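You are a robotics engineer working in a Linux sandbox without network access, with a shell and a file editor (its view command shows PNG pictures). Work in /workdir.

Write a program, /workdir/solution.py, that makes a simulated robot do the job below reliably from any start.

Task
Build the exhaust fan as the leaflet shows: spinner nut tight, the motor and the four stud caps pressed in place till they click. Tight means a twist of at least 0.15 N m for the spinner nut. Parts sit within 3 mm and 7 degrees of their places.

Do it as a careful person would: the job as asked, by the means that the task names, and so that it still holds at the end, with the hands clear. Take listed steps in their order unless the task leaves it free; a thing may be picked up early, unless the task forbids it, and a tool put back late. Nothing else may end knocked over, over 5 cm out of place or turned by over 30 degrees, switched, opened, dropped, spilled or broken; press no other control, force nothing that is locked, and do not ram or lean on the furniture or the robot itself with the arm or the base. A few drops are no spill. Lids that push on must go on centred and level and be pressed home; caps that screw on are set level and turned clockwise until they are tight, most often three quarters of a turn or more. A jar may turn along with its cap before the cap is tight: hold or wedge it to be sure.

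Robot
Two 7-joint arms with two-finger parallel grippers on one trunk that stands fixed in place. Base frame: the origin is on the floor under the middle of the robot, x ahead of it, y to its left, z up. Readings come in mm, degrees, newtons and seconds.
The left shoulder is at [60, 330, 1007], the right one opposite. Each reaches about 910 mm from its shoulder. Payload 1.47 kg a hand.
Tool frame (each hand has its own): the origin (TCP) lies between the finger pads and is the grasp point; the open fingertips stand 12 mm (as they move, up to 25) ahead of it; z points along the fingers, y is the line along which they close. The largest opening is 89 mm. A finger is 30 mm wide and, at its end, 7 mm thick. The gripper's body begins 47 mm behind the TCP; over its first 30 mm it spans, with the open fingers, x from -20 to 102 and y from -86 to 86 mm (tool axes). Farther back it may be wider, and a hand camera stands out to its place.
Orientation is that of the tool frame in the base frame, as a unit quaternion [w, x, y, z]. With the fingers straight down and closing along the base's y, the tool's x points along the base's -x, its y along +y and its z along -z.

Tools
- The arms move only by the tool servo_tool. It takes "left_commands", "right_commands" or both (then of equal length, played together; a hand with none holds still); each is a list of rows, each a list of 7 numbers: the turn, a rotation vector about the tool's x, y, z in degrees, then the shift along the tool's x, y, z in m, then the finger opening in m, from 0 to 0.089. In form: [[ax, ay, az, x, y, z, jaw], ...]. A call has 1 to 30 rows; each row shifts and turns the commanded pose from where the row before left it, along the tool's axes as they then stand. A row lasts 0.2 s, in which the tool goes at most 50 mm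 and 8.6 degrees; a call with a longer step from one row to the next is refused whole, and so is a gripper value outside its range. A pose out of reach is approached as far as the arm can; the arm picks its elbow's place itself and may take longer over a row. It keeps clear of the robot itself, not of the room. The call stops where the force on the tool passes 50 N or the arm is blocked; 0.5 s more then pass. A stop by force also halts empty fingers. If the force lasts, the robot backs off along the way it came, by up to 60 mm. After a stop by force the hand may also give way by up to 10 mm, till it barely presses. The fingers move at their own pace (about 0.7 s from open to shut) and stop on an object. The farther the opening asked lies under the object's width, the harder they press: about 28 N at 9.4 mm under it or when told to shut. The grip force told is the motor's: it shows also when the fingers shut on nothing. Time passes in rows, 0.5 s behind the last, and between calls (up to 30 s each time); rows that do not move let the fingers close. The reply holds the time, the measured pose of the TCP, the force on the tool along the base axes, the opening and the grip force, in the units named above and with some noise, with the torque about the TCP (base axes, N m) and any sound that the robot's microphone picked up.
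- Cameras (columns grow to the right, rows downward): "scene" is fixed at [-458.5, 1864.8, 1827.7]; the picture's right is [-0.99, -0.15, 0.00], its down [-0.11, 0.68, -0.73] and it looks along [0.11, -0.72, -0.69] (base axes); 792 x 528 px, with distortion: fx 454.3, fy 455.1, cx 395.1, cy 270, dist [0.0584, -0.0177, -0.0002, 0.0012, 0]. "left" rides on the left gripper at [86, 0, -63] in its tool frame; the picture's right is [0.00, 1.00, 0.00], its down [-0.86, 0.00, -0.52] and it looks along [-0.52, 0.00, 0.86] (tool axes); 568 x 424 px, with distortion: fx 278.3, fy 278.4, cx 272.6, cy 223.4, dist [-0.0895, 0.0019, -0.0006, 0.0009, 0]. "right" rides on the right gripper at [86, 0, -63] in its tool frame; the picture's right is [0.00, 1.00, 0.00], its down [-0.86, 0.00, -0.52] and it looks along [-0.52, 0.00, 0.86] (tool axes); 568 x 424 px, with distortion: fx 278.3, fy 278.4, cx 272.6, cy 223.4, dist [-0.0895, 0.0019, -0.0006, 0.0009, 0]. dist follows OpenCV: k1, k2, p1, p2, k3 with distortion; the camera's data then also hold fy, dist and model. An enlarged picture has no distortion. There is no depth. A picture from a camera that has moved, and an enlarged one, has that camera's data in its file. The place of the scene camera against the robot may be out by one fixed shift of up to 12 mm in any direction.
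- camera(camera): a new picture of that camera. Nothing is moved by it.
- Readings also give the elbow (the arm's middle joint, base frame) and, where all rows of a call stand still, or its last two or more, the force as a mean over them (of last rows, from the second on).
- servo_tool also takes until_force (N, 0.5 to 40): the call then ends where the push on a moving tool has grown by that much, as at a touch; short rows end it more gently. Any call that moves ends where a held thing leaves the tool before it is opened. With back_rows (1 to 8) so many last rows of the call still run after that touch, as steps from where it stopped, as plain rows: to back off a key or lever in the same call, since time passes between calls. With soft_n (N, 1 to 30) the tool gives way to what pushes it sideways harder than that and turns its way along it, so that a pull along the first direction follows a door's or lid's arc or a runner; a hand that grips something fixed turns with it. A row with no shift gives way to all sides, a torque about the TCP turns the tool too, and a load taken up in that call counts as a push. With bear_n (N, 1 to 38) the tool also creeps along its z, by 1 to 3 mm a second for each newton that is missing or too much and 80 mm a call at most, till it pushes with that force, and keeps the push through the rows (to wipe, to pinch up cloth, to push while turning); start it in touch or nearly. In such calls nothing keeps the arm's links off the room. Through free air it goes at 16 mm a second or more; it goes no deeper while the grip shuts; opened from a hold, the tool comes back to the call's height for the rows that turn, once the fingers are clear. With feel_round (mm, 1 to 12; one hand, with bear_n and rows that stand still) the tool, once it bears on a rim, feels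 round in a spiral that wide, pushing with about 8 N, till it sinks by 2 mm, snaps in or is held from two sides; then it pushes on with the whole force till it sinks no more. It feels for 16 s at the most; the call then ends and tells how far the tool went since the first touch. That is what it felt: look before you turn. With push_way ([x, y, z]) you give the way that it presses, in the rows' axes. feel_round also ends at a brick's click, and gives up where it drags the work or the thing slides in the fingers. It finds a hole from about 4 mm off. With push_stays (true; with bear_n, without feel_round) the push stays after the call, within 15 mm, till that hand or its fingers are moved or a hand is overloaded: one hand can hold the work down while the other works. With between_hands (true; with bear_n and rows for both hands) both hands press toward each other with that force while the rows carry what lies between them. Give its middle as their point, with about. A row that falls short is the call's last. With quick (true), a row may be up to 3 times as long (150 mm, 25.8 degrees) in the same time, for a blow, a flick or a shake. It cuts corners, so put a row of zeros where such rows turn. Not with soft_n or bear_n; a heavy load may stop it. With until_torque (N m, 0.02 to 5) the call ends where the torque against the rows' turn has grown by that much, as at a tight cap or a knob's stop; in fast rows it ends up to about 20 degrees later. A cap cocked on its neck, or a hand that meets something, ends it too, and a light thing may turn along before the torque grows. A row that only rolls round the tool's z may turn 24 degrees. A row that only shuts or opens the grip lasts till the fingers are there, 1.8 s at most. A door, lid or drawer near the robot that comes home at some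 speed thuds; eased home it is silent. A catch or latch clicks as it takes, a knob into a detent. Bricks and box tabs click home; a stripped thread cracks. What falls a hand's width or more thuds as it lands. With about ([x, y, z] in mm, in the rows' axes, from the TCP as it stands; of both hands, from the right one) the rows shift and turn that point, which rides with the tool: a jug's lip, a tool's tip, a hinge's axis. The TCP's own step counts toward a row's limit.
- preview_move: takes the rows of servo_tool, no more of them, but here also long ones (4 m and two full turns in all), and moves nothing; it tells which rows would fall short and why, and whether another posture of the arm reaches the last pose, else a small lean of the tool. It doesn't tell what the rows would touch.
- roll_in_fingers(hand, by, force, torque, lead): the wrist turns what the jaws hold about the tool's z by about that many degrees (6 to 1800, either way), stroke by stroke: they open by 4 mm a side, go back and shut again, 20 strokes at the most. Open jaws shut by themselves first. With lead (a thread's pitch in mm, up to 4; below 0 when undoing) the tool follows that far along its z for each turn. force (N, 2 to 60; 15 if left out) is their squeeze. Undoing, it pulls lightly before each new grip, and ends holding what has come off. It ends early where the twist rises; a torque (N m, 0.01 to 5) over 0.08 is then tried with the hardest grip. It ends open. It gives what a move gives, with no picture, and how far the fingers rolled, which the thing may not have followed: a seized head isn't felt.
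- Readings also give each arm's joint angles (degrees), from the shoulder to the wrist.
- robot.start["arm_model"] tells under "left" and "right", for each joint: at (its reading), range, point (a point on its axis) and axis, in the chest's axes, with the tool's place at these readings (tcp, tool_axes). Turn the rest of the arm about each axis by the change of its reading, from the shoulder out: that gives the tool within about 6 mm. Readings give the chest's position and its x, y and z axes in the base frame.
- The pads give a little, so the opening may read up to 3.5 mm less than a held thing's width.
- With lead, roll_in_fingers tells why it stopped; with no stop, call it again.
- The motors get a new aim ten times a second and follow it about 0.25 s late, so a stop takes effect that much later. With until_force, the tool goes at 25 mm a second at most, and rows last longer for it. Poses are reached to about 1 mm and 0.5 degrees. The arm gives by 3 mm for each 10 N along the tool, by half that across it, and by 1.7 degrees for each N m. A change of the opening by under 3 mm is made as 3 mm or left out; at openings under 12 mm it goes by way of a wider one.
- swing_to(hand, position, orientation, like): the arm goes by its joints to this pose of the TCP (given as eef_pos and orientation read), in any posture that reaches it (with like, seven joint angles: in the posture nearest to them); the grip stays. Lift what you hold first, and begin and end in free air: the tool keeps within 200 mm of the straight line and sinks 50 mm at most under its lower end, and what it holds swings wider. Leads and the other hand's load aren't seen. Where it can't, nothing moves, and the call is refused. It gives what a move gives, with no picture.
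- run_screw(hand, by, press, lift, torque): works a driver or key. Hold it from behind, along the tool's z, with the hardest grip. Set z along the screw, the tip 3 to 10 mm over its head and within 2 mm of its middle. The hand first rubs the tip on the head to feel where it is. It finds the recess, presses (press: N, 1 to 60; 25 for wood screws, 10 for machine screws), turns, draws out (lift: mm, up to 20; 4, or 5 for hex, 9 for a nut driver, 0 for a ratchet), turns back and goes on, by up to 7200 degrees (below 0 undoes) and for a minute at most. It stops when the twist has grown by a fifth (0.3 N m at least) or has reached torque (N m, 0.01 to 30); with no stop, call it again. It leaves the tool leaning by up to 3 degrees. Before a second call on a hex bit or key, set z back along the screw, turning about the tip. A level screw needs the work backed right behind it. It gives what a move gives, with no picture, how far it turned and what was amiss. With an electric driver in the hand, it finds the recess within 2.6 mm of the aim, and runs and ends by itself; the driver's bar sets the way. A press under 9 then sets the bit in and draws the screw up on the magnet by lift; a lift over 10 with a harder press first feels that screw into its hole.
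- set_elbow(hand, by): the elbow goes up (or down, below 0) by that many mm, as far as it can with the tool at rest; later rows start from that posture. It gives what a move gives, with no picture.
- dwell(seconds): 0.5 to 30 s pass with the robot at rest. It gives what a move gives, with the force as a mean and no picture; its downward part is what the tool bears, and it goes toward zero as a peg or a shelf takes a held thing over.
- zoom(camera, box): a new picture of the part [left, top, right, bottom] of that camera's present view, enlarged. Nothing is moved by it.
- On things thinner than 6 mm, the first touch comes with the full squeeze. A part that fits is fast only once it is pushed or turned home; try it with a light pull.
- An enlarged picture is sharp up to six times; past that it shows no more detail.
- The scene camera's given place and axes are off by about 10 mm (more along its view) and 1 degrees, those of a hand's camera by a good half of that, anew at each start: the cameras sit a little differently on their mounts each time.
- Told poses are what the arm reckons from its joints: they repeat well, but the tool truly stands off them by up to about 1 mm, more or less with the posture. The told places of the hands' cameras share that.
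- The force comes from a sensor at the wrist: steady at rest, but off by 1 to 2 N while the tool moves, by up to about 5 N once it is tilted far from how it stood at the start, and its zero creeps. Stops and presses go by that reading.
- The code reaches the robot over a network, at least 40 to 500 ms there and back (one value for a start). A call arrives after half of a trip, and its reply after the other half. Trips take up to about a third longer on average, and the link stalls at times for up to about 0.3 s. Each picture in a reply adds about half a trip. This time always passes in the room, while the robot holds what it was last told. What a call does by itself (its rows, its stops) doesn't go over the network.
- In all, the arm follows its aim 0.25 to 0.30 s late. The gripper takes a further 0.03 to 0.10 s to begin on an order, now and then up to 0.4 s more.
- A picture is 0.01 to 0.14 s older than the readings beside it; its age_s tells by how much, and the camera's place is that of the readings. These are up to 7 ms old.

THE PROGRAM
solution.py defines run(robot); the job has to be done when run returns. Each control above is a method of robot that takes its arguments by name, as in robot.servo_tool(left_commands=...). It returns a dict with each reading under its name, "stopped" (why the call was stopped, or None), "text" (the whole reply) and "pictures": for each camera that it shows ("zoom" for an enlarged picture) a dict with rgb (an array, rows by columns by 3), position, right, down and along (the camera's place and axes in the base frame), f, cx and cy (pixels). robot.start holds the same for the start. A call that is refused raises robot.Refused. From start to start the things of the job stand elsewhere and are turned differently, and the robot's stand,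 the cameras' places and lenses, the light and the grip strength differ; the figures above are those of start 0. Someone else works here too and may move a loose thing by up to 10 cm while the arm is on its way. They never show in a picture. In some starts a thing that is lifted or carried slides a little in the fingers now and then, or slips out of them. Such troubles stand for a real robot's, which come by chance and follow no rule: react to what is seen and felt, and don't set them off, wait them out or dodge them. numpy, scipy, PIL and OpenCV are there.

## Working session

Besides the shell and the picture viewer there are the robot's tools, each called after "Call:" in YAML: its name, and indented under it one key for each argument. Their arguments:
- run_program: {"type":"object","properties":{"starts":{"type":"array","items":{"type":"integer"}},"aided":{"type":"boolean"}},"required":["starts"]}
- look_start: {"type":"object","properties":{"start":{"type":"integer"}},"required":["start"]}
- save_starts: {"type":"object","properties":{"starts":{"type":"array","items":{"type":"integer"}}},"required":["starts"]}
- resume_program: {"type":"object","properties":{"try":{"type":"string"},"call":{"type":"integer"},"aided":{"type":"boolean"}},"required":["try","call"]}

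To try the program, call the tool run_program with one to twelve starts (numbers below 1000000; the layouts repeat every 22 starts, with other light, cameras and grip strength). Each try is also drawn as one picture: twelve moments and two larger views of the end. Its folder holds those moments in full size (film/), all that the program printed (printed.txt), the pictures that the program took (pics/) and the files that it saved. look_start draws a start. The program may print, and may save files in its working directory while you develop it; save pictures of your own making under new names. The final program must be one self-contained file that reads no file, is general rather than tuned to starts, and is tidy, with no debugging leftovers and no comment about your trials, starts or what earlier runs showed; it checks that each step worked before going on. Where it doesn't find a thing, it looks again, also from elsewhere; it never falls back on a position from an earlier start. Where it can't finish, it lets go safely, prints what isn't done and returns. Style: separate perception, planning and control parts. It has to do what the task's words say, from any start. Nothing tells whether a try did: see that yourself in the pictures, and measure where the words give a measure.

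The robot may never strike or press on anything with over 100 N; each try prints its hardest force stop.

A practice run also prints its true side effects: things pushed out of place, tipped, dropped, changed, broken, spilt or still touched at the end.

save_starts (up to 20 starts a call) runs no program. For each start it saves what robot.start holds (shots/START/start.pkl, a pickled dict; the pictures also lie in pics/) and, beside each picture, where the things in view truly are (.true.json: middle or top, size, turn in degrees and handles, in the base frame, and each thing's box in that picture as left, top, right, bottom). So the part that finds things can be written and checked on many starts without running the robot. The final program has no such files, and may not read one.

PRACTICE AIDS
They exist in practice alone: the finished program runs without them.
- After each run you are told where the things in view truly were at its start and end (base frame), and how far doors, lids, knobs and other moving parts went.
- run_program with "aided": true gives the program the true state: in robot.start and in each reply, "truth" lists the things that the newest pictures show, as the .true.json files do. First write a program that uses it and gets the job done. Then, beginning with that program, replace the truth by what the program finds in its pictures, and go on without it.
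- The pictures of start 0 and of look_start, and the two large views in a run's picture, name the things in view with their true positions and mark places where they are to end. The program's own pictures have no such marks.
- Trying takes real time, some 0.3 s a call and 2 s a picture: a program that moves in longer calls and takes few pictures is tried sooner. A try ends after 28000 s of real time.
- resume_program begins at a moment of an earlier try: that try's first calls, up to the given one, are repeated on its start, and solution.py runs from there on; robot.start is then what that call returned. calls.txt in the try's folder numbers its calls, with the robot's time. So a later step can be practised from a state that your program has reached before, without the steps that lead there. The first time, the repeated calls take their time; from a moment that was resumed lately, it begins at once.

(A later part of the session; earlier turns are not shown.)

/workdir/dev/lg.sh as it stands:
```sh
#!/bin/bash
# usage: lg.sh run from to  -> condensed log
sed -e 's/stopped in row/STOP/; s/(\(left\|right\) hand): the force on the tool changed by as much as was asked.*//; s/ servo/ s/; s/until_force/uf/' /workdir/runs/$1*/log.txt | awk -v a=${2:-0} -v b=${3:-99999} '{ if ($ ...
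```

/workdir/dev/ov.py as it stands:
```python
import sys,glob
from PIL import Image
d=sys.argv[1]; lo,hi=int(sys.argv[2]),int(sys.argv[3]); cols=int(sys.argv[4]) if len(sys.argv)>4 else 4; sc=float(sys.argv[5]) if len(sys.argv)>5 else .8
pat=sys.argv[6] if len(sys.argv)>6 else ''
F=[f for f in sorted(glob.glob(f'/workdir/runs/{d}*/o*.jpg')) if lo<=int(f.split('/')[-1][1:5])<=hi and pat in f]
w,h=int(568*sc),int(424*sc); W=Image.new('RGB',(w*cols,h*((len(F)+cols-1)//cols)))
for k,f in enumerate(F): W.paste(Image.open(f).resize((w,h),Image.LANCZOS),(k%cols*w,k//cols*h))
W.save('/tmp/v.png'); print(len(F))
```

```bash
cd /workdir; dev/lg.sh 024 0 235 | grep -v "SEE identify" | cut -c1-210
```

```text
   9   12.6 r swing 0 {'position': [660.0, -356.40000000000003, 960.0], 'orientation': [0.0, 0.9848077530122081, 0.0, 0.17364817766693033], 'like': [0, 15, 0, 105, 0, 40, 0]} [549.8, -528.6, 1090.8] h
  10   16.1 r s14  [660.7, -356.4, 961.6] h-0.0 t20.0 F [0.0, 0.2, 0.4] M [-0.03, 0.02, 0.0] g 88.7 stops so far: 1, the hardest at 65 N
  11   17.6 r s 1  [660.6, -356.5, 961.5] h-0.1 t20.0 F [0.2, 0.2, 0.0] M [-0.03, 0.03, 0.0] g 30.1 stops so far: 1, the hardest at 65 N
  12   18.4 r s 1  [660.6, -356.5, 961.5] h-0.1 t20.0 F [0.2, 0.1, 0.0] M [-0.02, 0.03, 0.0] g 30.1 stops so far: 1, the hardest at 65 N
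  14   19.9 r s 1  [660.6, -356.4, 961.5] h-0.1 t20.0 F [0.2, 0.2, 0.0] M [-0.02, 0.03, 0.0] g 79.9 stops so far: 1, the hardest at 65 N
  15   20.8 r s 1  [660.6, -356.4, 961.5] h-0.1 t20.0 F [0.2, 0.2, -0.1] M [-0.03, 0.03, -0.01] g 79.9 stops so far: 1, the hardest at 65 N
  17   22.5 l s 1  [659.7, 357.7, 960.9] h-0.1 t20.0 F [-0.1, 0.1, 0.2] M [-0.02, -0.01, -0.02] g 79.2 stops so far: 1, the hardest at 65 N
CHECKPOINT survey 17
  18   24.6 l s 7  [630.2, 102.1, 951.5] h0.3 t31.0 F [0.0, 0.5, -0.4] M [-0.05, -0.04, -0.07] g 88.7 stops so far: 1, the hardest at 65 N
       SEE frame frame 0.94 [716.91, 112.83, 741.33] yaw -101.0 lean 0.1 d [0.1, -0.3, 0.4, -0.0, -0.0, 0.0]
  21   29.4 l s 7  [630.2, 360.3, 953.1] h-0.0 t31.1 F [0.2, -0.4, 0.4] M [0.02, 0.05, -0.02] g 88.7 stops so far: 1, the hardest at 65 N
  23   30.5 l s 1  [630.1, 360.8, 952.9] h0.0 t31.1 F [0.1, -0.1, 0.1] M [0.0, 0.01, -0.02] g 88.7 stops so far: 1, the hardest at 65 N
  32   38.0 l s 1  [630.2, 360.8, 952.9] h0.0 t31.1 F [0.0, 0.0, 0.0] M [-0.01, -0.01, -0.03] g 0.0 stops so far: 1, the hardest at 65 N
  36   43.4 l s 1  [630.2, 360.8, 952.9] h0.0 t31.1 F [0.0, -0.1, 0.2] M [-0.01, 0.01, -0.02] g 0.0 stops so far: 1, the hardest at 65 N
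  37   44.5 l s 2  [661.0, 358.1, 960.4] h0.2 t20.3 F [0.2, 0.2, 0.3] M [-0.03, 0.04, -0.04] g 0.0 stops so far: 1, the hardest at 65 N
  38   46.4 r s 5  [629.2, -181.0, 952.8] h0.1 t31.2 F [0.6, 0.2, 0.1] M [-0.03, 0.08, -0.01] g 88.7 stops so far: 1, the hardest at 65 N
  40   47.5 r s 1  [629.2, -181.0, 952.9] h0.1 t31.2 F [0.4, 0.2, 0.0] M [-0.03, 0.05, -0.02] g 88.7 stops so far: 1, the hardest at 65 N
  50   57.8 r s 1  [629.2, -181.0, 952.8] h0.1 t31.2 F [0.4, 0.2, -0.1] M [-0.03, 0.04, -0.02] g 0.0 stops so far: 1, the hardest at 65 N
SURVEYED table 741.3 missing [] trays 2
  52   58.9 l s 1  [661.0, 357.9, 960.6] h0.1 t20.4 F [-0.2, 0.0, 0.1] M [0.0, -0.04, -0.02] g 0.0 stops so far: 1, the hardest at 65 N
CHECKPOINT motor 52
PICK right motor [800. -91. 744.] lean 1 cost 2.0 tilt 25 3 0.0
  53   61.9 r s 6  [792.4, -93.5, 877.2] h-0.4 t25.1 F [0.0, 0.3, 0.1] M [-0.04, 0.0, -0.02] g 70.0 stops so far: 1, the hardest at 65 N
       SEE standing motor 0.80 [798.96, -91.46, 744.23] yaw -90.5 lean 0.2 d [-1.0, 0.0, -0.2, -0.5, 1.2, 0.1]
  55   64.5 r s 3  [791.7, -92.0, 831.9] h-0.4 t25.1 F [0.1, 0.1, 0.2] M [-0.02, 0.03, -0.02] g 64.1 stops so far: 1, the hardest at 65 N
       SEE closely motor 0.81 [798.67, -91.43, 744.24] yaw -90.6 lean 0.2 d [-0.3, 0.0, 0.0, -0.1, 0.1, -0.0]
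  57   67.9 r s12 {'uf': 8} [791.2, -93.6, 774.0] h-0.7 t25.0 F [0.5, 0.3, 0.1] M [-0.04, 0.07, -0.03] g 64.1 stops so far: 1, the hardest at 65 N
  58   69.5 r s 1  [791.1, -93.2, 774.4] h-0.7 t25.1 F [0.5, 0.6, 2.0] M [-0.11, 0.13, -0.01] g 52.0 stops so far: 1, the hardest at 65 N
  59   71.2 r s 5  [790.4, -93.5, 817.0] h-0.7 t25.0 F [0.1, 0.2, -3.1] M [-0.04, 0.05, -0.02] g 52.0 stops so far: 1, the hardest at 65 N
  60   74.0 r s11  [537.7, 9.6, 818.4] h-0.7 t25.1 F [0.8, 0.3, -3.1] M [-0.03, 0.1, -0.01] g 52.0 stops so far: 1, the hardest at 65 N
  61   76.1 r s 3  [535.2, 11.6, 791.9] h0.5 t24.8 F [0.1, 0.1, -3.0] M [-0.02, 0.04, 0.0] g 52.0 stops so far: 1, the hardest at 65 N
       SEE held motor 0.85 [542.86, 13.27, 761.52] yaw -89.6 lean 0.5 d [-0.0, -0.4, 0.3, 0.3, -0.1, -0.1]
  63   78.4 r s 6 {'uf': 10} [537.1, 10.8, 770.4] h-0.1 t25.0 F [0.1, 0.4, -3.0] M [-0.06, 0.05, -0.02] g 52.0 stops so far: 1, the hardest at 65 N
  64   79.5 r s 1  [537.2, 10.7, 770.4] h-0.1 t25.0 F [0.2, 0.2, 0.1] M [-0.04, 0.03, -0.01] g 63.5 stops so far: 1, the hardest at 65 N
  65   81.3 r s 5  [536.9, 10.8, 831.1] h-0.1 t25.0 F [0.3, 0.2, 0.1] M [-0.03, 0.05, -0.02] g 63.5 stops so far: 1, the hardest at 65 N
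PICK left motor [545.  12. 740.] lean 0 cost 2.3 tilt 5 8 0.0
  66   82.7 r s 3  [536.6, 10.9, 881.4] h-0.1 t25.0 F [0.3, 0.4, -0.1] M [-0.06, 0.04, -0.01] g 63.5 stops so far: 1, the hardest at 65 N
  67   85.3 r s10  [659.5, -357.9, 961.4] h0.1 t19.9 F [0.2, 0.4, -0.1] M [-0.06, 0.03, -0.02] g 63.5 stops so far: 1, the hardest at 65 N
  68   88.0 l s10  [542.8, 13.6, 871.7] h-0.2 t4.8 F [-0.3, 0.3, -0.2] M [-0.05, -0.04, -0.02] g 70.0 stops so far: 1, the hardest at 65 N
  69   88.9 l s 1  [544.3, 13.5, 870.5] h-0.4 t5.4 F [0.1, 0.4, 0.3] M [-0.05, 0.01, -0.02] g 70.0 stops so far: 1, the hardest at 65 N
       SEE standing motor 0.88 [545.12, 7.63, 740.25] yaw -90.1 lean 0.3 d [0.3, -4.5, 0.2, -0.1, -0.2, 0.2]
  71   90.7 l s 3  [545.1, 8.9, 825.9] h-0.3 t5.0 F [0.0, 0.2, -0.1] M [-0.03, -0.01, -0.01] g 64.1 stops so far: 1, the hardest at 65 N
       SEE closely motor 0.08 [547.23, 7.74, 740.16] yaw -90.0 lean 0.1 d [2.1, 0.1, -0.1, 0.0, 0.3, 0.0]
SETBACK in pick the motor is not seen where it should be
SETBACK in complete the motor is not seen where it should be
  73   92.3 l s 3  [545.1, 9.4, 881.6] h-0.3 t5.0 F [0.1, 0.1, -0.4] M [-0.01, 0.01, 0.0] g 64.1 stops so far: 1, the hardest at 65 N
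  74   95.0 l s10  [661.3, 357.8, 958.8] h-0.3 t19.9 F [0.0, -0.4, 0.0] M [0.03, -0.01, 0.0] g 64.1 stops so far: 1, the hardest at 65 N
  75   95.8 l s 1  [661.1, 357.9, 959.0] h-0.1 t19.9 F [-0.2, -0.1, 0.0] M [0.0, -0.04, -0.01] g 64.1 stops so far: 1, the hardest at 65 N
CHECKPOINT survey 75
  76   98.1 l s 7  [630.0, 101.0, 953.6] h0.2 t31.0 F [-0.2, 0.1, 0.0] M [-0.04, -0.03, -0.05] g 88.7 stops so far: 1, the hardest at 65 N
       SEE frame frame 0.93 [717.01, 112.69, 741.36] yaw -101.0 lean 0.1 d [-0.3, -0.5, 0.1, -0.1, -0.0, 0.0]
  79  103.2 l s 7  [629.6, 361.5, 953.8] h0.0 t31.2 F [0.0, 0.1, 0.5] M [-0.04, 0.03, -0.05] g 88.7 stops so far: 1, the hardest at 65 N
  81  104.3 l s 1  [629.7, 362.0, 953.6] h0.1 t31.2 F [-0.3, 0.2, 0.2] M [-0.03, -0.03, -0.04] g 88.7 stops so far: 1, the hardest at 65 N
  90  112.0 l s 1  [629.7, 362.0, 953.6] h0.1 t31.2 F [-0.2, 0.3, 0.2] M [-0.05, -0.01, -0.04] g 0.0 stops so far: 1, the hardest at 65 N
  93  115.5 l s 1  [629.7, 362.0, 953.6] h0.1 t31.2 F [-0.4, 0.2, 0.1] M [-0.03, -0.05, -0.04] g 0.0 stops so far: 1, the hardest at 65 N
  94  116.5 l s 2  [661.6, 358.4, 959.8] h0.1 t20.3 F [0.1, 0.5, 0.4] M [-0.08, 0.02, -0.04] g 0.0 stops so far: 1, the hardest at 65 N
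  95  118.2 r s 5  [629.6, -181.2, 952.5] h-0.5 t31.2 F [0.2, -0.1, 0.0] M [0.0, 0.02, 0.01] g 88.4 stops so far: 1, the hardest at 65 N
  97  120.1 r s 1  [630.2, -182.0, 952.9] h-0.3 t31.2 F [0.4, 0.2, 0.2] M [-0.03, 0.05, -0.01] g 88.4 stops so far: 1, the hardest at 65 N
 108  132.8 r s 1  [630.1, -181.8, 952.8] h-0.3 t31.2 F [0.3, 0.2, 0.0] M [-0.03, 0.02, -0.01] g 0.0 stops so far: 1, the hardest at 65 N
 112  135.8 r s 1  [630.1, -181.8, 952.8] h-0.3 t31.2 F [0.3, 0.2, 0.0] M [-0.03, 0.04, -0.01] g 0.0 stops so far: 1, the hardest at 65 N
 113  137.5 r s 5  [660.9, -358.1, 959.5] h0.2 t20.0 F [0.5, 0.2, -0.2] M [0.0, 0.04, 0.0] g 0.0 stops so far: 1, the hardest at 65 N
 114  139.7 l s 7  [629.7, 100.8, 953.2] h-0.0 t31.2 F [-0.4, -0.2, 0.1] M [0.0, -0.04, -0.02] g 88.7 stops so far: 1, the hardest at 65 N
 116  140.8 l s 1  [629.7, 101.0, 953.2] h-0.1 t31.2 F [-0.1, -0.2, -0.2] M [0.01, -0.04, -0.02] g 88.7 stops so far: 1, the hardest at 65 N
 119  143.7 l s 1  [629.5, 101.2, 953.0] h-0.0 t31.3 F [-0.2, 0.3, 0.1] M [-0.05, -0.03, -0.06] g 0.0 stops so far: 1, the hardest at 65 N
SURVEYED table 741.4 missing [] trays 2
 121  144.8 l s 1  [629.5, 101.2, 953.0] h-0.0 t31.3 F [0.0, 0.1, 0.0] M [-0.02, -0.01, -0.03] g 0.0 stops so far: 1, the hardest at 65 N
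CHECKPOINT motor 121
 122  148.7 l s14  [641.0, 132.4, 858.5] h76.8 t0.3 F [0.2, 0.5, 0.0] M [-0.08, 0.05, 0.0] g 20.0 stops so far: 1, the hardest at 65 N
 123  150.0 l s 3  [641.0, 131.7, 817.8] h76.6 t0.3 F [0.2, 0.1, -0.1] M [-0.01, 0.04, 0.0] g 20.0 stops so far: 1, the hardest at 65 N
 124  151.5 l s 4 {'uf': 8} [642.4, 133.0, 798.4] h76.6 t0.2 F [-0.1, 0.0, -0.3] M [0.0, 0.0, 0.0] g 20.0 stops so far: 1, the hardest at 65 N
 125  152.8 l s 1  [641.5, 132.9, 798.4] h77.1 t0.1 F [-2.4, 0.3, -0.1] M [0.04, 0.08, 0.27] g 4.9 stops so far: 1, the hardest at 65 N
 126  154.1 l s 3 {'uf': 20} [628.9, 135.7, 798.8] h77.0 t0.3 F [3.1, -1.2, 0.2] M [0.15, -0.07, -0.02] g 4.9 stops so far: 1, the hardest at 65 N
 127  154.9 l s 1  [628.8, 135.7, 798.8] h77.0 t0.3 F [0.5, 0.0, 0.0] M [0.01, 0.01, -0.01] g 4.9 stops so far: 1, the hardest at 65 N
 128  156.0 l s 1  [628.7, 135.7, 798.8] h77.0 t0.3 F [0.1, -0.1, -0.3] M [0.01, 0.02, -0.01] g 20.0 stops so far: 1, the hardest at 65 N
 129  157.5 l s 4  [628.9, 135.2, 829.7] h77.0 t0.3 F [-0.1, 0.1, -0.4] M [-0.01, 0.0, -0.01] g 20.0 stops so far: 1, the hardest at 65 N
 130  158.6 l s 2  [628.0, 135.4, 858.3] h77.0 t0.3 F [0.2, 0.3, -0.3] M [-0.04, 0.04, 0.0] g 20.0 stops so far: 1, the hardest at 65 N
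 131  161.7 l s12  [707.9, 116.5, 883.8] h-18.5 t0.3 F [0.0, 0.0, -0.2] M [-0.01, 0.01, -0.02] g 88.7 stops so far: 1, the hardest at 65 N
       SEE frame frame 0.91 [704.87, 115.34, 740.32] yaw -101.4 lean 0.2 d [0.5, -0.2, -1.0, -0.1, -0.1, -0.4]
PICK left motor [570.  77. 740.] lean 0 cost 2.0 tilt 0 8 0.0
 133  164.3 l s 4  [570.5, 78.5, 868.4] h0.1 t0.1 F [-0.3, 0.0, -0.3] M [-0.02, -0.02, 0.0] g 69.7 stops so far: 1, the hardest at 65 N
       SEE standing motor 0.92 [567.08, 78.83, 740.46] yaw -92.4 lean 0.4 d [-2.5, 1.8, 0.1, 0.1, -0.3, -2.2]
 135  166.3 l s 3  [568.2, 80.0, 824.6] h-2.2 t0.3 F [0.3, -0.1, 0.1] M [0.01, 0.05, 0.0] g 63.5 stops so far: 1, the hardest at 65 N
       SEE closely motor 0.92 [566.91, 78.83, 740.32] yaw -92.4 lean 0.4 d [-0.2, -0.0, -0.1, 0.1, -0.0, 0.0]
 137  169.5 l s11 {'uf': 8} [568.4, 80.9, 770.6] h-2.2 t0.3 F [0.1, 0.3, -0.2] M [-0.04, 0.03, 0.0] g 63.5 stops so far: 1, the hardest at 65 N
 138  171.3 l s 1  [568.3, 80.0, 771.1] h-2.7 t0.3 F [-1.2, 0.2, 2.6] M [0.02, -0.08, -0.07] g 52.0 stops so far: 1, the hardest at 65 N
 139  173.4 l s 7  [568.0, 79.5, 835.5] h-3.2 t0.2 F [0.3, -0.1, -3.2] M [0.03, 0.05, 0.0] g 52.0 stops so far: 1, the hardest at 65 N
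 140  175.1 l s 5  [677.1, 122.2, 836.3] h-11.5 t0.3 F [0.1, -0.1, -2.9] M [-0.01, 0.0, 0.0] g 52.0 stops so far: 1, the hardest at 65 N
 141  176.3 l s 3  [677.0, 122.7, 805.9] h-12.0 t0.3 F [0.3, 0.1, -3.1] M [-0.02, 0.04, 0.0] g 52.0 stops so far: 1, the hardest at 65 N
       SEE held motor 0.85 [675.01, 121.19, 774.87] yaw -102.0 lean 0.2 d [-0.6, -0.1, -0.4, 0.0, 0.1, -0.2]
       SEE fit_host frame 0.94 [704.35, 115.42, 740.49] yaw -101.4 lean 0.1 d [-0.5, 0.1, -0.9, -0.0, -0.1, 0.0]
 144  178.7 l s 4  [705.8, 116.3, 797.8] h-11.5 t0.4 F [0.1, 0.2, -3.1] M [-0.03, 0.02, 0.0] g 52.0 stops so far: 1, the hardest at 65 N
 145  179.8 l s 2  [707.9, 116.5, 790.0] h-11.5 t1.1 F [0.1, 0.1, -3.5] M [-0.01, 0.03, 0.0] g 52.0 stops so far: 1, the hardest at 65 N
 146  180.8 l s 2 {'uf': 6} [705.7, 117.2, 786.7] h-11.5 t0.4 F [0.4, 0.2, -3.3] M [-0.02, 0.08, 0.0] g 52.0 stops so far: 1, the hardest at 65 N
 147  182.3 l s 4 {'uf': 6} [706.1, 117.0, 777.2] h-11.5 t0.4 F [0.5, 0.2, -3.2] M [-0.08, -0.01, 0.01] g 52.0 stops so far: 1, the hardest at 65 N
 148  183.4 l s 1  [706.2, 117.1, 777.3] h-11.5 t0.4 F [0.2, 0.3, -0.3] M [-0.05, 0.04, 0.0] g 63.5 stops so far: 1, the hardest at 65 N
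 149  184.9 l s 4  [705.7, 117.5, 836.3] h-11.5 t0.4 F [0.2, 0.1, -0.5] M [-0.02, 0.05, 0.0] g 63.5 stops so far: 1, the hardest at 65 N
 150  186.0 l s 2  [705.7, 118.0, 864.0] h-11.5 t0.3 F [-0.1, 0.0, -0.6] M [-0.01, 0.0, -0.01] g 63.5 stops so far: 1, the hardest at 65 N
 151  186.8 l s 1  [707.1, 116.7, 864.5] h-18.5 t0.0 F [0.3, 0.0, -0.1] M [0.0, 0.07, 0.0] g 88.4 stops so far: 1, the hardest at 65 N
 152  187.9 l s 2  [707.1, 117.0, 828.4] h-18.4 t0.0 F [0.1, 0.2, 0.0] M [-0.03, 0.03, 0.0] g 88.4 stops so far: 1, the hardest at 65 N
       SEE fit_host frame 0.91 [704.38, 115.31, 740.48] yaw -101.4 lean 0.1 d [0.0, -0.1, -0.9, -0.1, -0.1, 0.0]
       SEE fit_seated motor 0.93 [704.33, 115.57, 745.78] yaw -101.4 lean 0.5 d [-0.1, 0.3, 0.4, -0.2, -0.4, -0.0]
INSPECTED motor 1.3
 154  189.7 l s 2  [706.9, 117.0, 862.8] h-18.5 t0.0 F [0.3, -0.1, -0.6] M [0.0, 0.07, -0.01] g 88.4 stops so far: 1, the hardest at 65 N
 155  191.1 l s 1  [705.1, 116.8, 864.0] h-11.4 t0.2 F [0.2, 0.2, -0.1] M [-0.03, 0.04, 0.0] g 16.4 stops so far: 1, the hardest at 65 N
 156  192.4 l s 3  [705.7, 117.5, 810.2] h-11.4 t0.2 F [0.5, 0.1, 0.0] M [-0.03, 0.08, -0.01] g 16.4 stops so far: 1, the hardest at 65 N
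 157  193.7 l s 3 {'uf': 5} [705.0, 117.2, 797.0] h-11.4 t0.1 F [-0.1, 0.2, 0.1] M [-0.03, 0.02, -0.01] g 16.4 stops so far: 1, the hardest at 65 N
 158  197.2 l s20 {'uf': 25} [705.1, 116.9, 793.9] h-11.3 t0.1 F [0.0, 0.1, 0.3] M [-0.03, 0.01, -0.01] g 14.4 heard: snap | stops so far: 1, the hardest at 65 N | STOP 14 
 159  198.0 l s 1  [703.8, 117.2, 798.4] h-11.4 t0.1 F [-0.1, -0.2, -0.6] M [0.02, 0.03, 0.0] g 16.4 stops so far: 1, the hardest at 65 N
 160  199.5 l s 4  [704.5, 116.9, 833.2] h-11.4 t0.1 F [0.3, 0.0, -0.4] M [-0.01, 0.06, 0.0] g 16.4 stops so far: 1, the hardest at 65 N
 161  200.6 l s 2  [705.4, 117.0, 863.6] h-11.4 t0.0 F [-0.2, 0.2, -0.4] M [-0.03, -0.01, 0.0] g 16.4 stops so far: 1, the hardest at 65 N
 162  202.0 l s 1  [706.5, 116.4, 861.8] h-18.4 t0.2 F [0.1, 0.1, -0.2] M [-0.01, 0.03, 0.0] g 88.4 stops so far: 1, the hardest at 65 N
 163  203.1 l s 2  [706.6, 115.8, 828.3] h-18.4 t0.2 F [0.0, -0.1, 0.2] M [0.03, 0.02, 0.0] g 88.4 stops so far: 1, the hardest at 65 N
       SEE fit_host frame 0.89 [704.53, 115.53, 740.44] yaw -101.3 lean 0.2 d [0.2, 0.2, -0.9, -0.1, -0.1, 0.0]
       SEE fit_seated motor 0.94 [704.65, 115.49, 744.48] yaw -101.3 lean 0.5 d [0.1, -0.0, -0.9, -0.2, -0.4, 0.1]
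INSPECTED motor 0.0
 165  204.7 l s 1  [706.7, 115.6, 828.7] h-18.4 t0.2 F [0.0, -0.1, 0.2] M [0.01, 0.03, 0.0] g 88.4 stops so far: 1, the hardest at 65 N
CHECKPOINT hub 165
PICK right hub [ 798. -198.  744.] lean 0 cost 1.7 tilt 15 5.5 5.8
 166  206.6 l s 3  [707.0, 116.2, 880.9] h-18.4 t0.2 F [-0.1, 0.2, -0.4] M [-0.03, 0.0, 0.0] g 88.4 stops so far: 1, the hardest at 65 N
 167  209.5 l s 7  [660.7, 357.3, 958.8] h-0.2 t20.2 F [-0.1, -0.2, -0.2] M [0.02, -0.02, -0.01] g 88.4 stops so far: 1, the hardest at 65 N
 168  211.6 r s 6  [788.1, -202.6, 841.8] h17.6 t14.8 F [-0.2, 0.1, -1.0] M [0.0, -0.05, 0.0] g 70.0 stops so far: 1, the hardest at 65 N
       SEE standing hub 0.78 [797.91, -197.32, 744.19] yaw -90.5 lean 0.2 d [-0.1, 0.4, 0.1, 0.1, -0.1, 0.0]
 170  213.4 r s 3  [789.3, -202.0, 799.2] h17.5 t15.3 F [-0.2, -0.1, 0.1] M [0.01, -0.03, 0.0] g 59.2 stops so far: 1, the hardest at 65 N
       SEE closely hub 0.79 [797.79, -197.12, 744.0] yaw -90.5 lean 0.1 d [-0.1, 0.2, -0.2, 0.0, 0.0, -0.0]
 172  215.4 r s 5 {'uf': 8} [788.1, -201.7, 775.4] h17.5 t15.2 F [0.0, -0.2, -0.1] M [0.02, 0.01, 0.0] g 59.2 stops so far: 1, the hardest at 65 N
 173  217.1 r s 1  [787.8, -201.8, 775.7] h17.5 t14.8 F [0.0, -0.1, -0.1] M [0.03, -0.02, -0.01] g 46.8 stops so far: 1, the hardest at 65 N
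 174  218.8 r s 5  [787.3, -201.7, 816.3] h17.5 t14.8 F [0.0, -0.1, -0.2] M [0.01, 0.01, 0.0] g 46.8 stops so far: 1, the hardest at 65 N
 175  222.4 r s14  [522.6, -3.4, 818.5] h17.7 t14.5 F [-0.1, 0.2, -0.4] M [-0.02, -0.02, 0.0] g 46.8 stops so far: 1, the hardest at 65 N
 176  223.8 r s 3  [522.0, -5.9, 792.5] h18.4 t14.5 F [0.2, 0.0, -0.2] M [0.01, 0.02, 0.01] g 46.8 stops so far: 1, the hardest at 65 N
       SEE held hub 0.84 [531.39, -1.21, 761.13] yaw -89.6 lean 0.2 d [-0.4, 0.1, -0.1, -0.1, -0.0, 0.1]
 178  226.2 r s 6 {'uf': 10} [523.3, -4.1, 771.9] h17.9 t14.5 F [0.0, -0.1, -0.2] M [0.02, 0.0, 0.0] g 46.8 stops so far: 1, the hardest at 65 N
 179  227.1 r s 1  [523.5, -2.8, 773.0] h17.9 t14.5 F [0.0, 0.0, -0.3] M [0.01, 0.0, 0.0] g 46.8 stops so far: 1, the hardest at 65 N
 180  228.2 r s 1  [523.5, -2.9, 772.9] h17.9 t14.5 F [-0.1, 0.0, -0.1] M [0.02, -0.01, 0.0] g 58.3 stops so far: 1, the hardest at 65 N
 181  229.3 r s 2  [523.9, -3.9, 796.5] h18.0 t14.5 F [0.1, -0.1, -0.3] M [0.02, 0.01, 0.0] g 58.3 stops so far: 1, the hardest at 65 N
PICK left hub [533.   1. 741.] lean 0 cost 0.1 tilt 0 5.5 1.8
 182  230.8 r s 4  [523.7, -3.3, 881.5] h17.9 t14.4 F [-0.1, -0.3, -0.6] M [0.05, -0.02, 0.01] g 58.3 stops so far: 1, the hardest at 65 N
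 183  233.5 r s10  [659.1, -358.6, 958.9] h-0.2 t19.8 F [0.3, -0.1, -0.1] M [0.01, 0.03, 0.01] g 58.3 stops so far: 1, the hardest at 65 N
 184  236.2 l s10  [536.9, 2.6, 873.3] h-35.9 t0.2 F [0.2, 0.5, -0.1] M [-0.07, 0.03, -0.01] g 69.7 stops so far: 1, the hardest at 65 N
 185  238.0 l s 2  [534.5, 4.6, 836.6] h-36.4 t0.3 F [0.0, -0.1, -0.3] M [0.02, 0.02, -0.01] g 69.7 stops so far: 1, the hardest at 65 N
       SEE standing hub 0.83 [533.67, -2.95, 740.11] yaw -90.1 lean 0.3 d [1.0, -3.5, -0.4, -0.3, -0.2, 0.1]
 187  239.9 l s 3  [535.5, 0.1, 791.0] h-35.9 t0.1 F [-0.1, 0.0, -0.3] M [0.0, 0.01, 0.0] g 56.3 stops so far: 1, the hardest at 65 N
       SEE closely hub 0.84 [533.58, -2.76, 740.07] yaw -90.1 lean 0.3 d [-0.1, 0.2, -0.0, -0.0, -0.0, -0.0]
 189  241.9 l s 5 {'uf': 8} [535.0, 0.2, 769.6] h-35.9 t0.1 F [0.0, 0.3, -0.2] M [-0.03, 0.01, -0.01] g 56.3 stops so far: 1, the hardest at 65 N
 190  243.7 l s 1  [534.8, -0.0, 769.6] h-35.9 t0.1 F [0.1, -0.1, -0.1] M [0.01, 0.04, -0.01] g 44.5 stops so far: 1, the hardest at 65 N
 191  246.2 l s 9  [533.9, -0.6, 853.4] h-36.0 t0.1 F [0.0, -0.2, -0.6] M [0.05, 0.05, -0.01] g 44.5 stops so far: 1, the hardest at 65 N
 192  248.7 l s 9  [686.4, 138.7, 853.1] h-47.0 t0.3 F [0.1, -0.1, -0.1] M [0.0, 0.03, -0.01] g 44.5 stops so far: 1, the hardest at 65 N
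       SEE held hub 0.79 [684.21, 136.04, 823.24] yaw -101.2 lean 0.1 d [-0.7, -0.7, -0.1, 0.0, -0.1, 0.1]
       SEE fit_host motor 0.90 [704.54, 115.25, 744.79] yaw -101.4 lean 0.1 d [0.0, -0.3, -0.6, -0.1, -0.1, -0.0]
 195  251.4 l s 4  [706.3, 117.8, 843.7] h-47.4 t0.5 F [0.3, -0.5, -0.3] M [0.07, 0.06, -0.01] g 44.5 stops so far: 1, the hardest at 65 N
 196  252.5 l s 2  [707.3, 119.2, 837.6] h-47.4 t0.5 F [0.1, -0.1, -0.4] M [0.01, 0.04, -0.01] g 44.5 stops so far: 1, the hardest at 65 N
 197  253.6 l s 2 {'uf': 6} [706.1, 117.0, 833.1] h-46.9 t0.5 F [0.1, -0.1, -0.3] M [0.01, 0.04, -0.01] g 44.5 stops so far: 1, the hardest at 65 N
 198  255.2 l s14 {'uf': 6} [706.6, 116.3, 829.7] h-46.9 t0.5 F [0.1, 0.0, 0.3] M [0.02, 0.08, 0.0] g 44.5 stops so far: 1, the hardest at 65 N | STOP 5 
 199  256.4 l s 3  [706.6, 116.7, 852.3] h-46.9 t0.5 F [0.0, -0.1, -0.3] M [0.01, 0.03, -0.01] g 44.5 stops so far: 1, the hardest at 65 N
 200  257.5 l s 2  [685.7, 139.7, 852.7] h-47.4 t0.4 F [0.0, -0.1, -0.2] M [0.02, 0.03, -0.01] g 44.5 stops so far: 1, the hardest at 65 N
       SEE held hub 0.80 [683.99, 137.09, 823.4] yaw -101.6 lean 0.1 d [0.0, -0.0, -0.0, -0.1, -0.0, 0.1]
       SEE fit_host motor 0.91 [704.54, 115.16, 744.72] yaw -101.3 lean 0.1 d [0.0, -0.1, -0.6, -0.1, -0.1, 0.0]
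 203  260.4 l s 4  [706.1, 118.7, 844.4] h-47.4 t0.4 F [0.3, 0.3, -0.4] M [-0.04, 0.08, -0.01] g 44.5 stops so far: 1, the hardest at 65 N
 204  261.4 l s 2  [706.3, 117.6, 837.1] h-46.9 t0.4 F [0.0, -0.3, -0.2] M [0.04, 0.02, -0.01] g 44.5 stops so far: 1, the hardest at 65 N
 205  262.5 l s 2 {'uf': 6} [706.7, 117.5, 832.5] h-46.9 t0.4 F [0.3, -0.2, -0.3] M [0.04, 0.06, -0.01] g 44.5 stops so far: 1, the hardest at 65 N
 206  264.2 l s14 {'uf': 6} [706.6, 117.6, 828.9] h-46.9 t0.4 F [-0.2, 0.3, -0.2] M [0.03, 0.06, -0.01] g 44.5 stops so far: 1, the hardest at 65 N | STOP 5 
 207  265.5 l s 3  [706.1, 117.7, 851.8] h-46.9 t0.4 F [-0.3, 0.2, -0.9] M [-0.02, -0.02, -0.01] g 44.5 stops so far: 1, the hardest at 65 N
 208  266.4 l s 1  [706.6, 117.5, 853.8] h-46.9 t0.4 F [-0.1, 0.2, -0.3] M [-0.03, 0.01, -0.01] g 44.5 stops so far: 1, the hardest at 65 N
 209  267.4 l s 2  [684.9, 139.3, 852.1] h-47.5 t0.3 F [-0.1, -0.1, -0.3] M [0.02, 0.01, 0.0] g 44.5 stops so far: 1, the hardest at 65 N
       SEE held hub 0.80 [682.97, 136.75, 822.97] yaw -101.6 lean 0.4 d [0.0, -0.1, 0.0, -0.1, 0.0, 0.1]
       SEE fit_host motor 0.90 [704.6, 115.32, 744.99] yaw -101.3 lean 0.1 d [0.1, 0.2, -0.4, -0.1, -0.1, 0.0]
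 212  270.0 l s 4  [707.3, 118.3, 844.3] h-46.9 t0.5 F [0.2, 0.1, -0.5] M [0.0, 0.05, -0.01] g 44.5 stops so far: 1, the hardest at 65 N
 213  271.1 l s 2  [707.1, 117.4, 836.7] h-46.9 t0.5 F [0.1, 0.0, -0.3] M [0.0, 0.04, 0.0] g 44.5 stops so far: 1, the hardest at 65 N
 214  272.4 l s 2 {'uf': 6} [707.4, 117.6, 832.9] h-47.5 t0.5 F [0.0, 0.0, -0.4] M [0.01, 0.02, 0.0] g 44.5 stops so far: 1, the hardest at 65 N
 215  274.0 l s14 {'uf': 6} [707.1, 117.9, 828.9] h-47.4 t0.5 F [-0.6, 0.0, -0.3] M [0.05, 0.03, -0.01] g 44.5 stops so far: 1, the hardest at 65 N | STOP 5 
 216  275.2 l s 3  [707.0, 118.1, 852.1] h-47.4 t0.4 F [0.0, 0.0, -0.3] M [0.01, 0.03, -0.01] g 44.5 stops so far: 1, the hardest at 65 N
 217  276.3 l s 2  [685.0, 139.1, 852.4] h-47.5 t0.4 F [0.1, -0.5, -0.4] M [0.08, 0.04, -0.01] g 44.5 stops so far: 1, the hardest at 65 N
       SEE held hub 0.79 [683.34, 135.87, 823.24] yaw -101.6 lean 0.2 d [-0.0, -0.0, 0.0, -0.1, 0.0, -0.0]
       SEE fit_host motor 0.91 [704.6, 115.06, 744.84] yaw -101.3 lean 0.1 d [0.0, -0.3, -0.5, -0.1, -0.1, 0.0]
 220  278.9 l s 4  [705.7, 117.7, 843.5] h-47.0 t0.5 F [0.1, -0.2, 0.0] M [0.03, 0.02, -0.01] g 44.5 stops so far: 1, the hardest at 65 N
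 221  279.9 l s 2  [705.7, 117.6, 837.0] h-46.9 t0.5 F [0.2, 0.0, -0.4] M [0.02, 0.06, -0.01] g 44.5 stops so far: 1, the hardest at 65 N
 222  281.0 l s 2 {'uf': 6} [705.5, 118.3, 832.4] h-47.4 t0.5 F [0.0, -0.1, -0.5] M [0.02, 0.02, -0.01] g 44.5 stops so far: 1, the hardest at 65 N
 223  283.4 l s14 {'uf': 6} [705.8, 118.2, 819.6] h-47.4 t0.3 F [1.5, 0.2, 0.5] M [0.04, 0.02, 0.0] g 44.5 stops so far: 1, the hardest at 65 N | STOP 9 
 224  284.5 l s 1  [704.9, 117.9, 819.6] h-47.4 t0.3 F [0.0, 0.1, -0.1] M [-0.01, 0.02, -0.01] g 56.3 stops so far: 1, the hardest at 65 N
 225  285.6 l s 2  [704.8, 118.2, 839.9] h-47.4 t0.4 F [0.0, 0.0, -0.2] M [-0.01, 0.03, -0.01] g 56.3 stops so far: 1, the hardest at 65 N
 226  286.5 l s 1  [704.3, 118.9, 862.6] h-47.4 t0.3 F [0.1, -0.2, -0.5] M [0.04, 0.04, -0.01] g 56.3 stops so far: 1, the hardest at 65 N
 227  287.9 l s 4  [707.1, 115.9, 864.3] h-18.4 t0.3 F [0.4, -0.3, -0.4] M [0.04, 0.07, -0.01] g 88.7 stops so far: 1, the hardest at 65 N
 228  289.0 l s 1  [706.7, 116.5, 852.2] h-18.3 t0.3 F [0.3, 0.1, -0.2] M [-0.02, 0.07, -0.02] g 88.7 stops so far: 1, the hardest at 65 N
       SEE fit_host frame 0.90 [704.68, 115.38, 740.85] yaw -101.3 lean 0.1 d [0.1, 0.3, -0.5, -0.1, -0.1, 0.0]
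       SEE fit_seated hub 0.87 [704.41, 115.25, 769.07] yaw -100.5 lean 0.3 d [-0.3, -0.1, -1.3, -0.2, -0.2, 0.9]
INSPECTED hub -0.8
 230  290.7 l s 1  [706.7, 116.5, 852.3] h-18.3 t0.3 F [0.4, 0.1, 0.0] M [-0.02, 0.08, -0.01] g 88.7 stops so far: 1, the hardest at 65 N
CHECKPOINT vane 1 230
SETBACK in complete no way to take the vane
 231  292.2 l s 1  [706.2, 117.6, 852.2] h-18.3 t0.3 F [0.1, 0.1, -0.4] M [-0.01, 0.04, -0.01] g 88.7 stops so far: 1, the hardest at 65 N
 232  293.3 l s 2  [705.9, 116.9, 880.6] h-18.3 t0.3 F [-0.1, 0.0, -1.1] M [0.01, 0.01, -0.02] g 88.7 stops so far: 1, the hardest at 65 N
 233  296.1 l s 7  [660.9, 357.0, 960.5] h0.2 t20.0 F [0.3, 0.4, -0.1] M [-0.06, 0.05, -0.04] g 88.7 stops so far: 1, the hardest at 65 N
 234  297.8 l s 1  [660.0, 357.9, 960.8] h0.2 t20.1 F [0.2, 0.1, -0.4] M [-0.01, 0.02, -0.03] g 88.7 stops so far: 1, the hardest at 65 N
CHECKPOINT survey 234
 235  300.7 l s 7  [629.7, 102.6, 953.5] h-0.1 t31.2 F [-0.3, -0.1, -0.4] M [0.01, -0.05, -0.02] g 88.7 stops so far: 1, the hardest at 65 N
       SEE frame frame 0.93 [704.77, 114.63, 741.03] yaw -101.4 lean 0.1 d [-0.4, -0.4, 0.3, -0.1, -0.1, 0.0]
```

```bash
cd /workdir; python dev/ov.py 024 42 72 4 0.8
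```

```text
13
```

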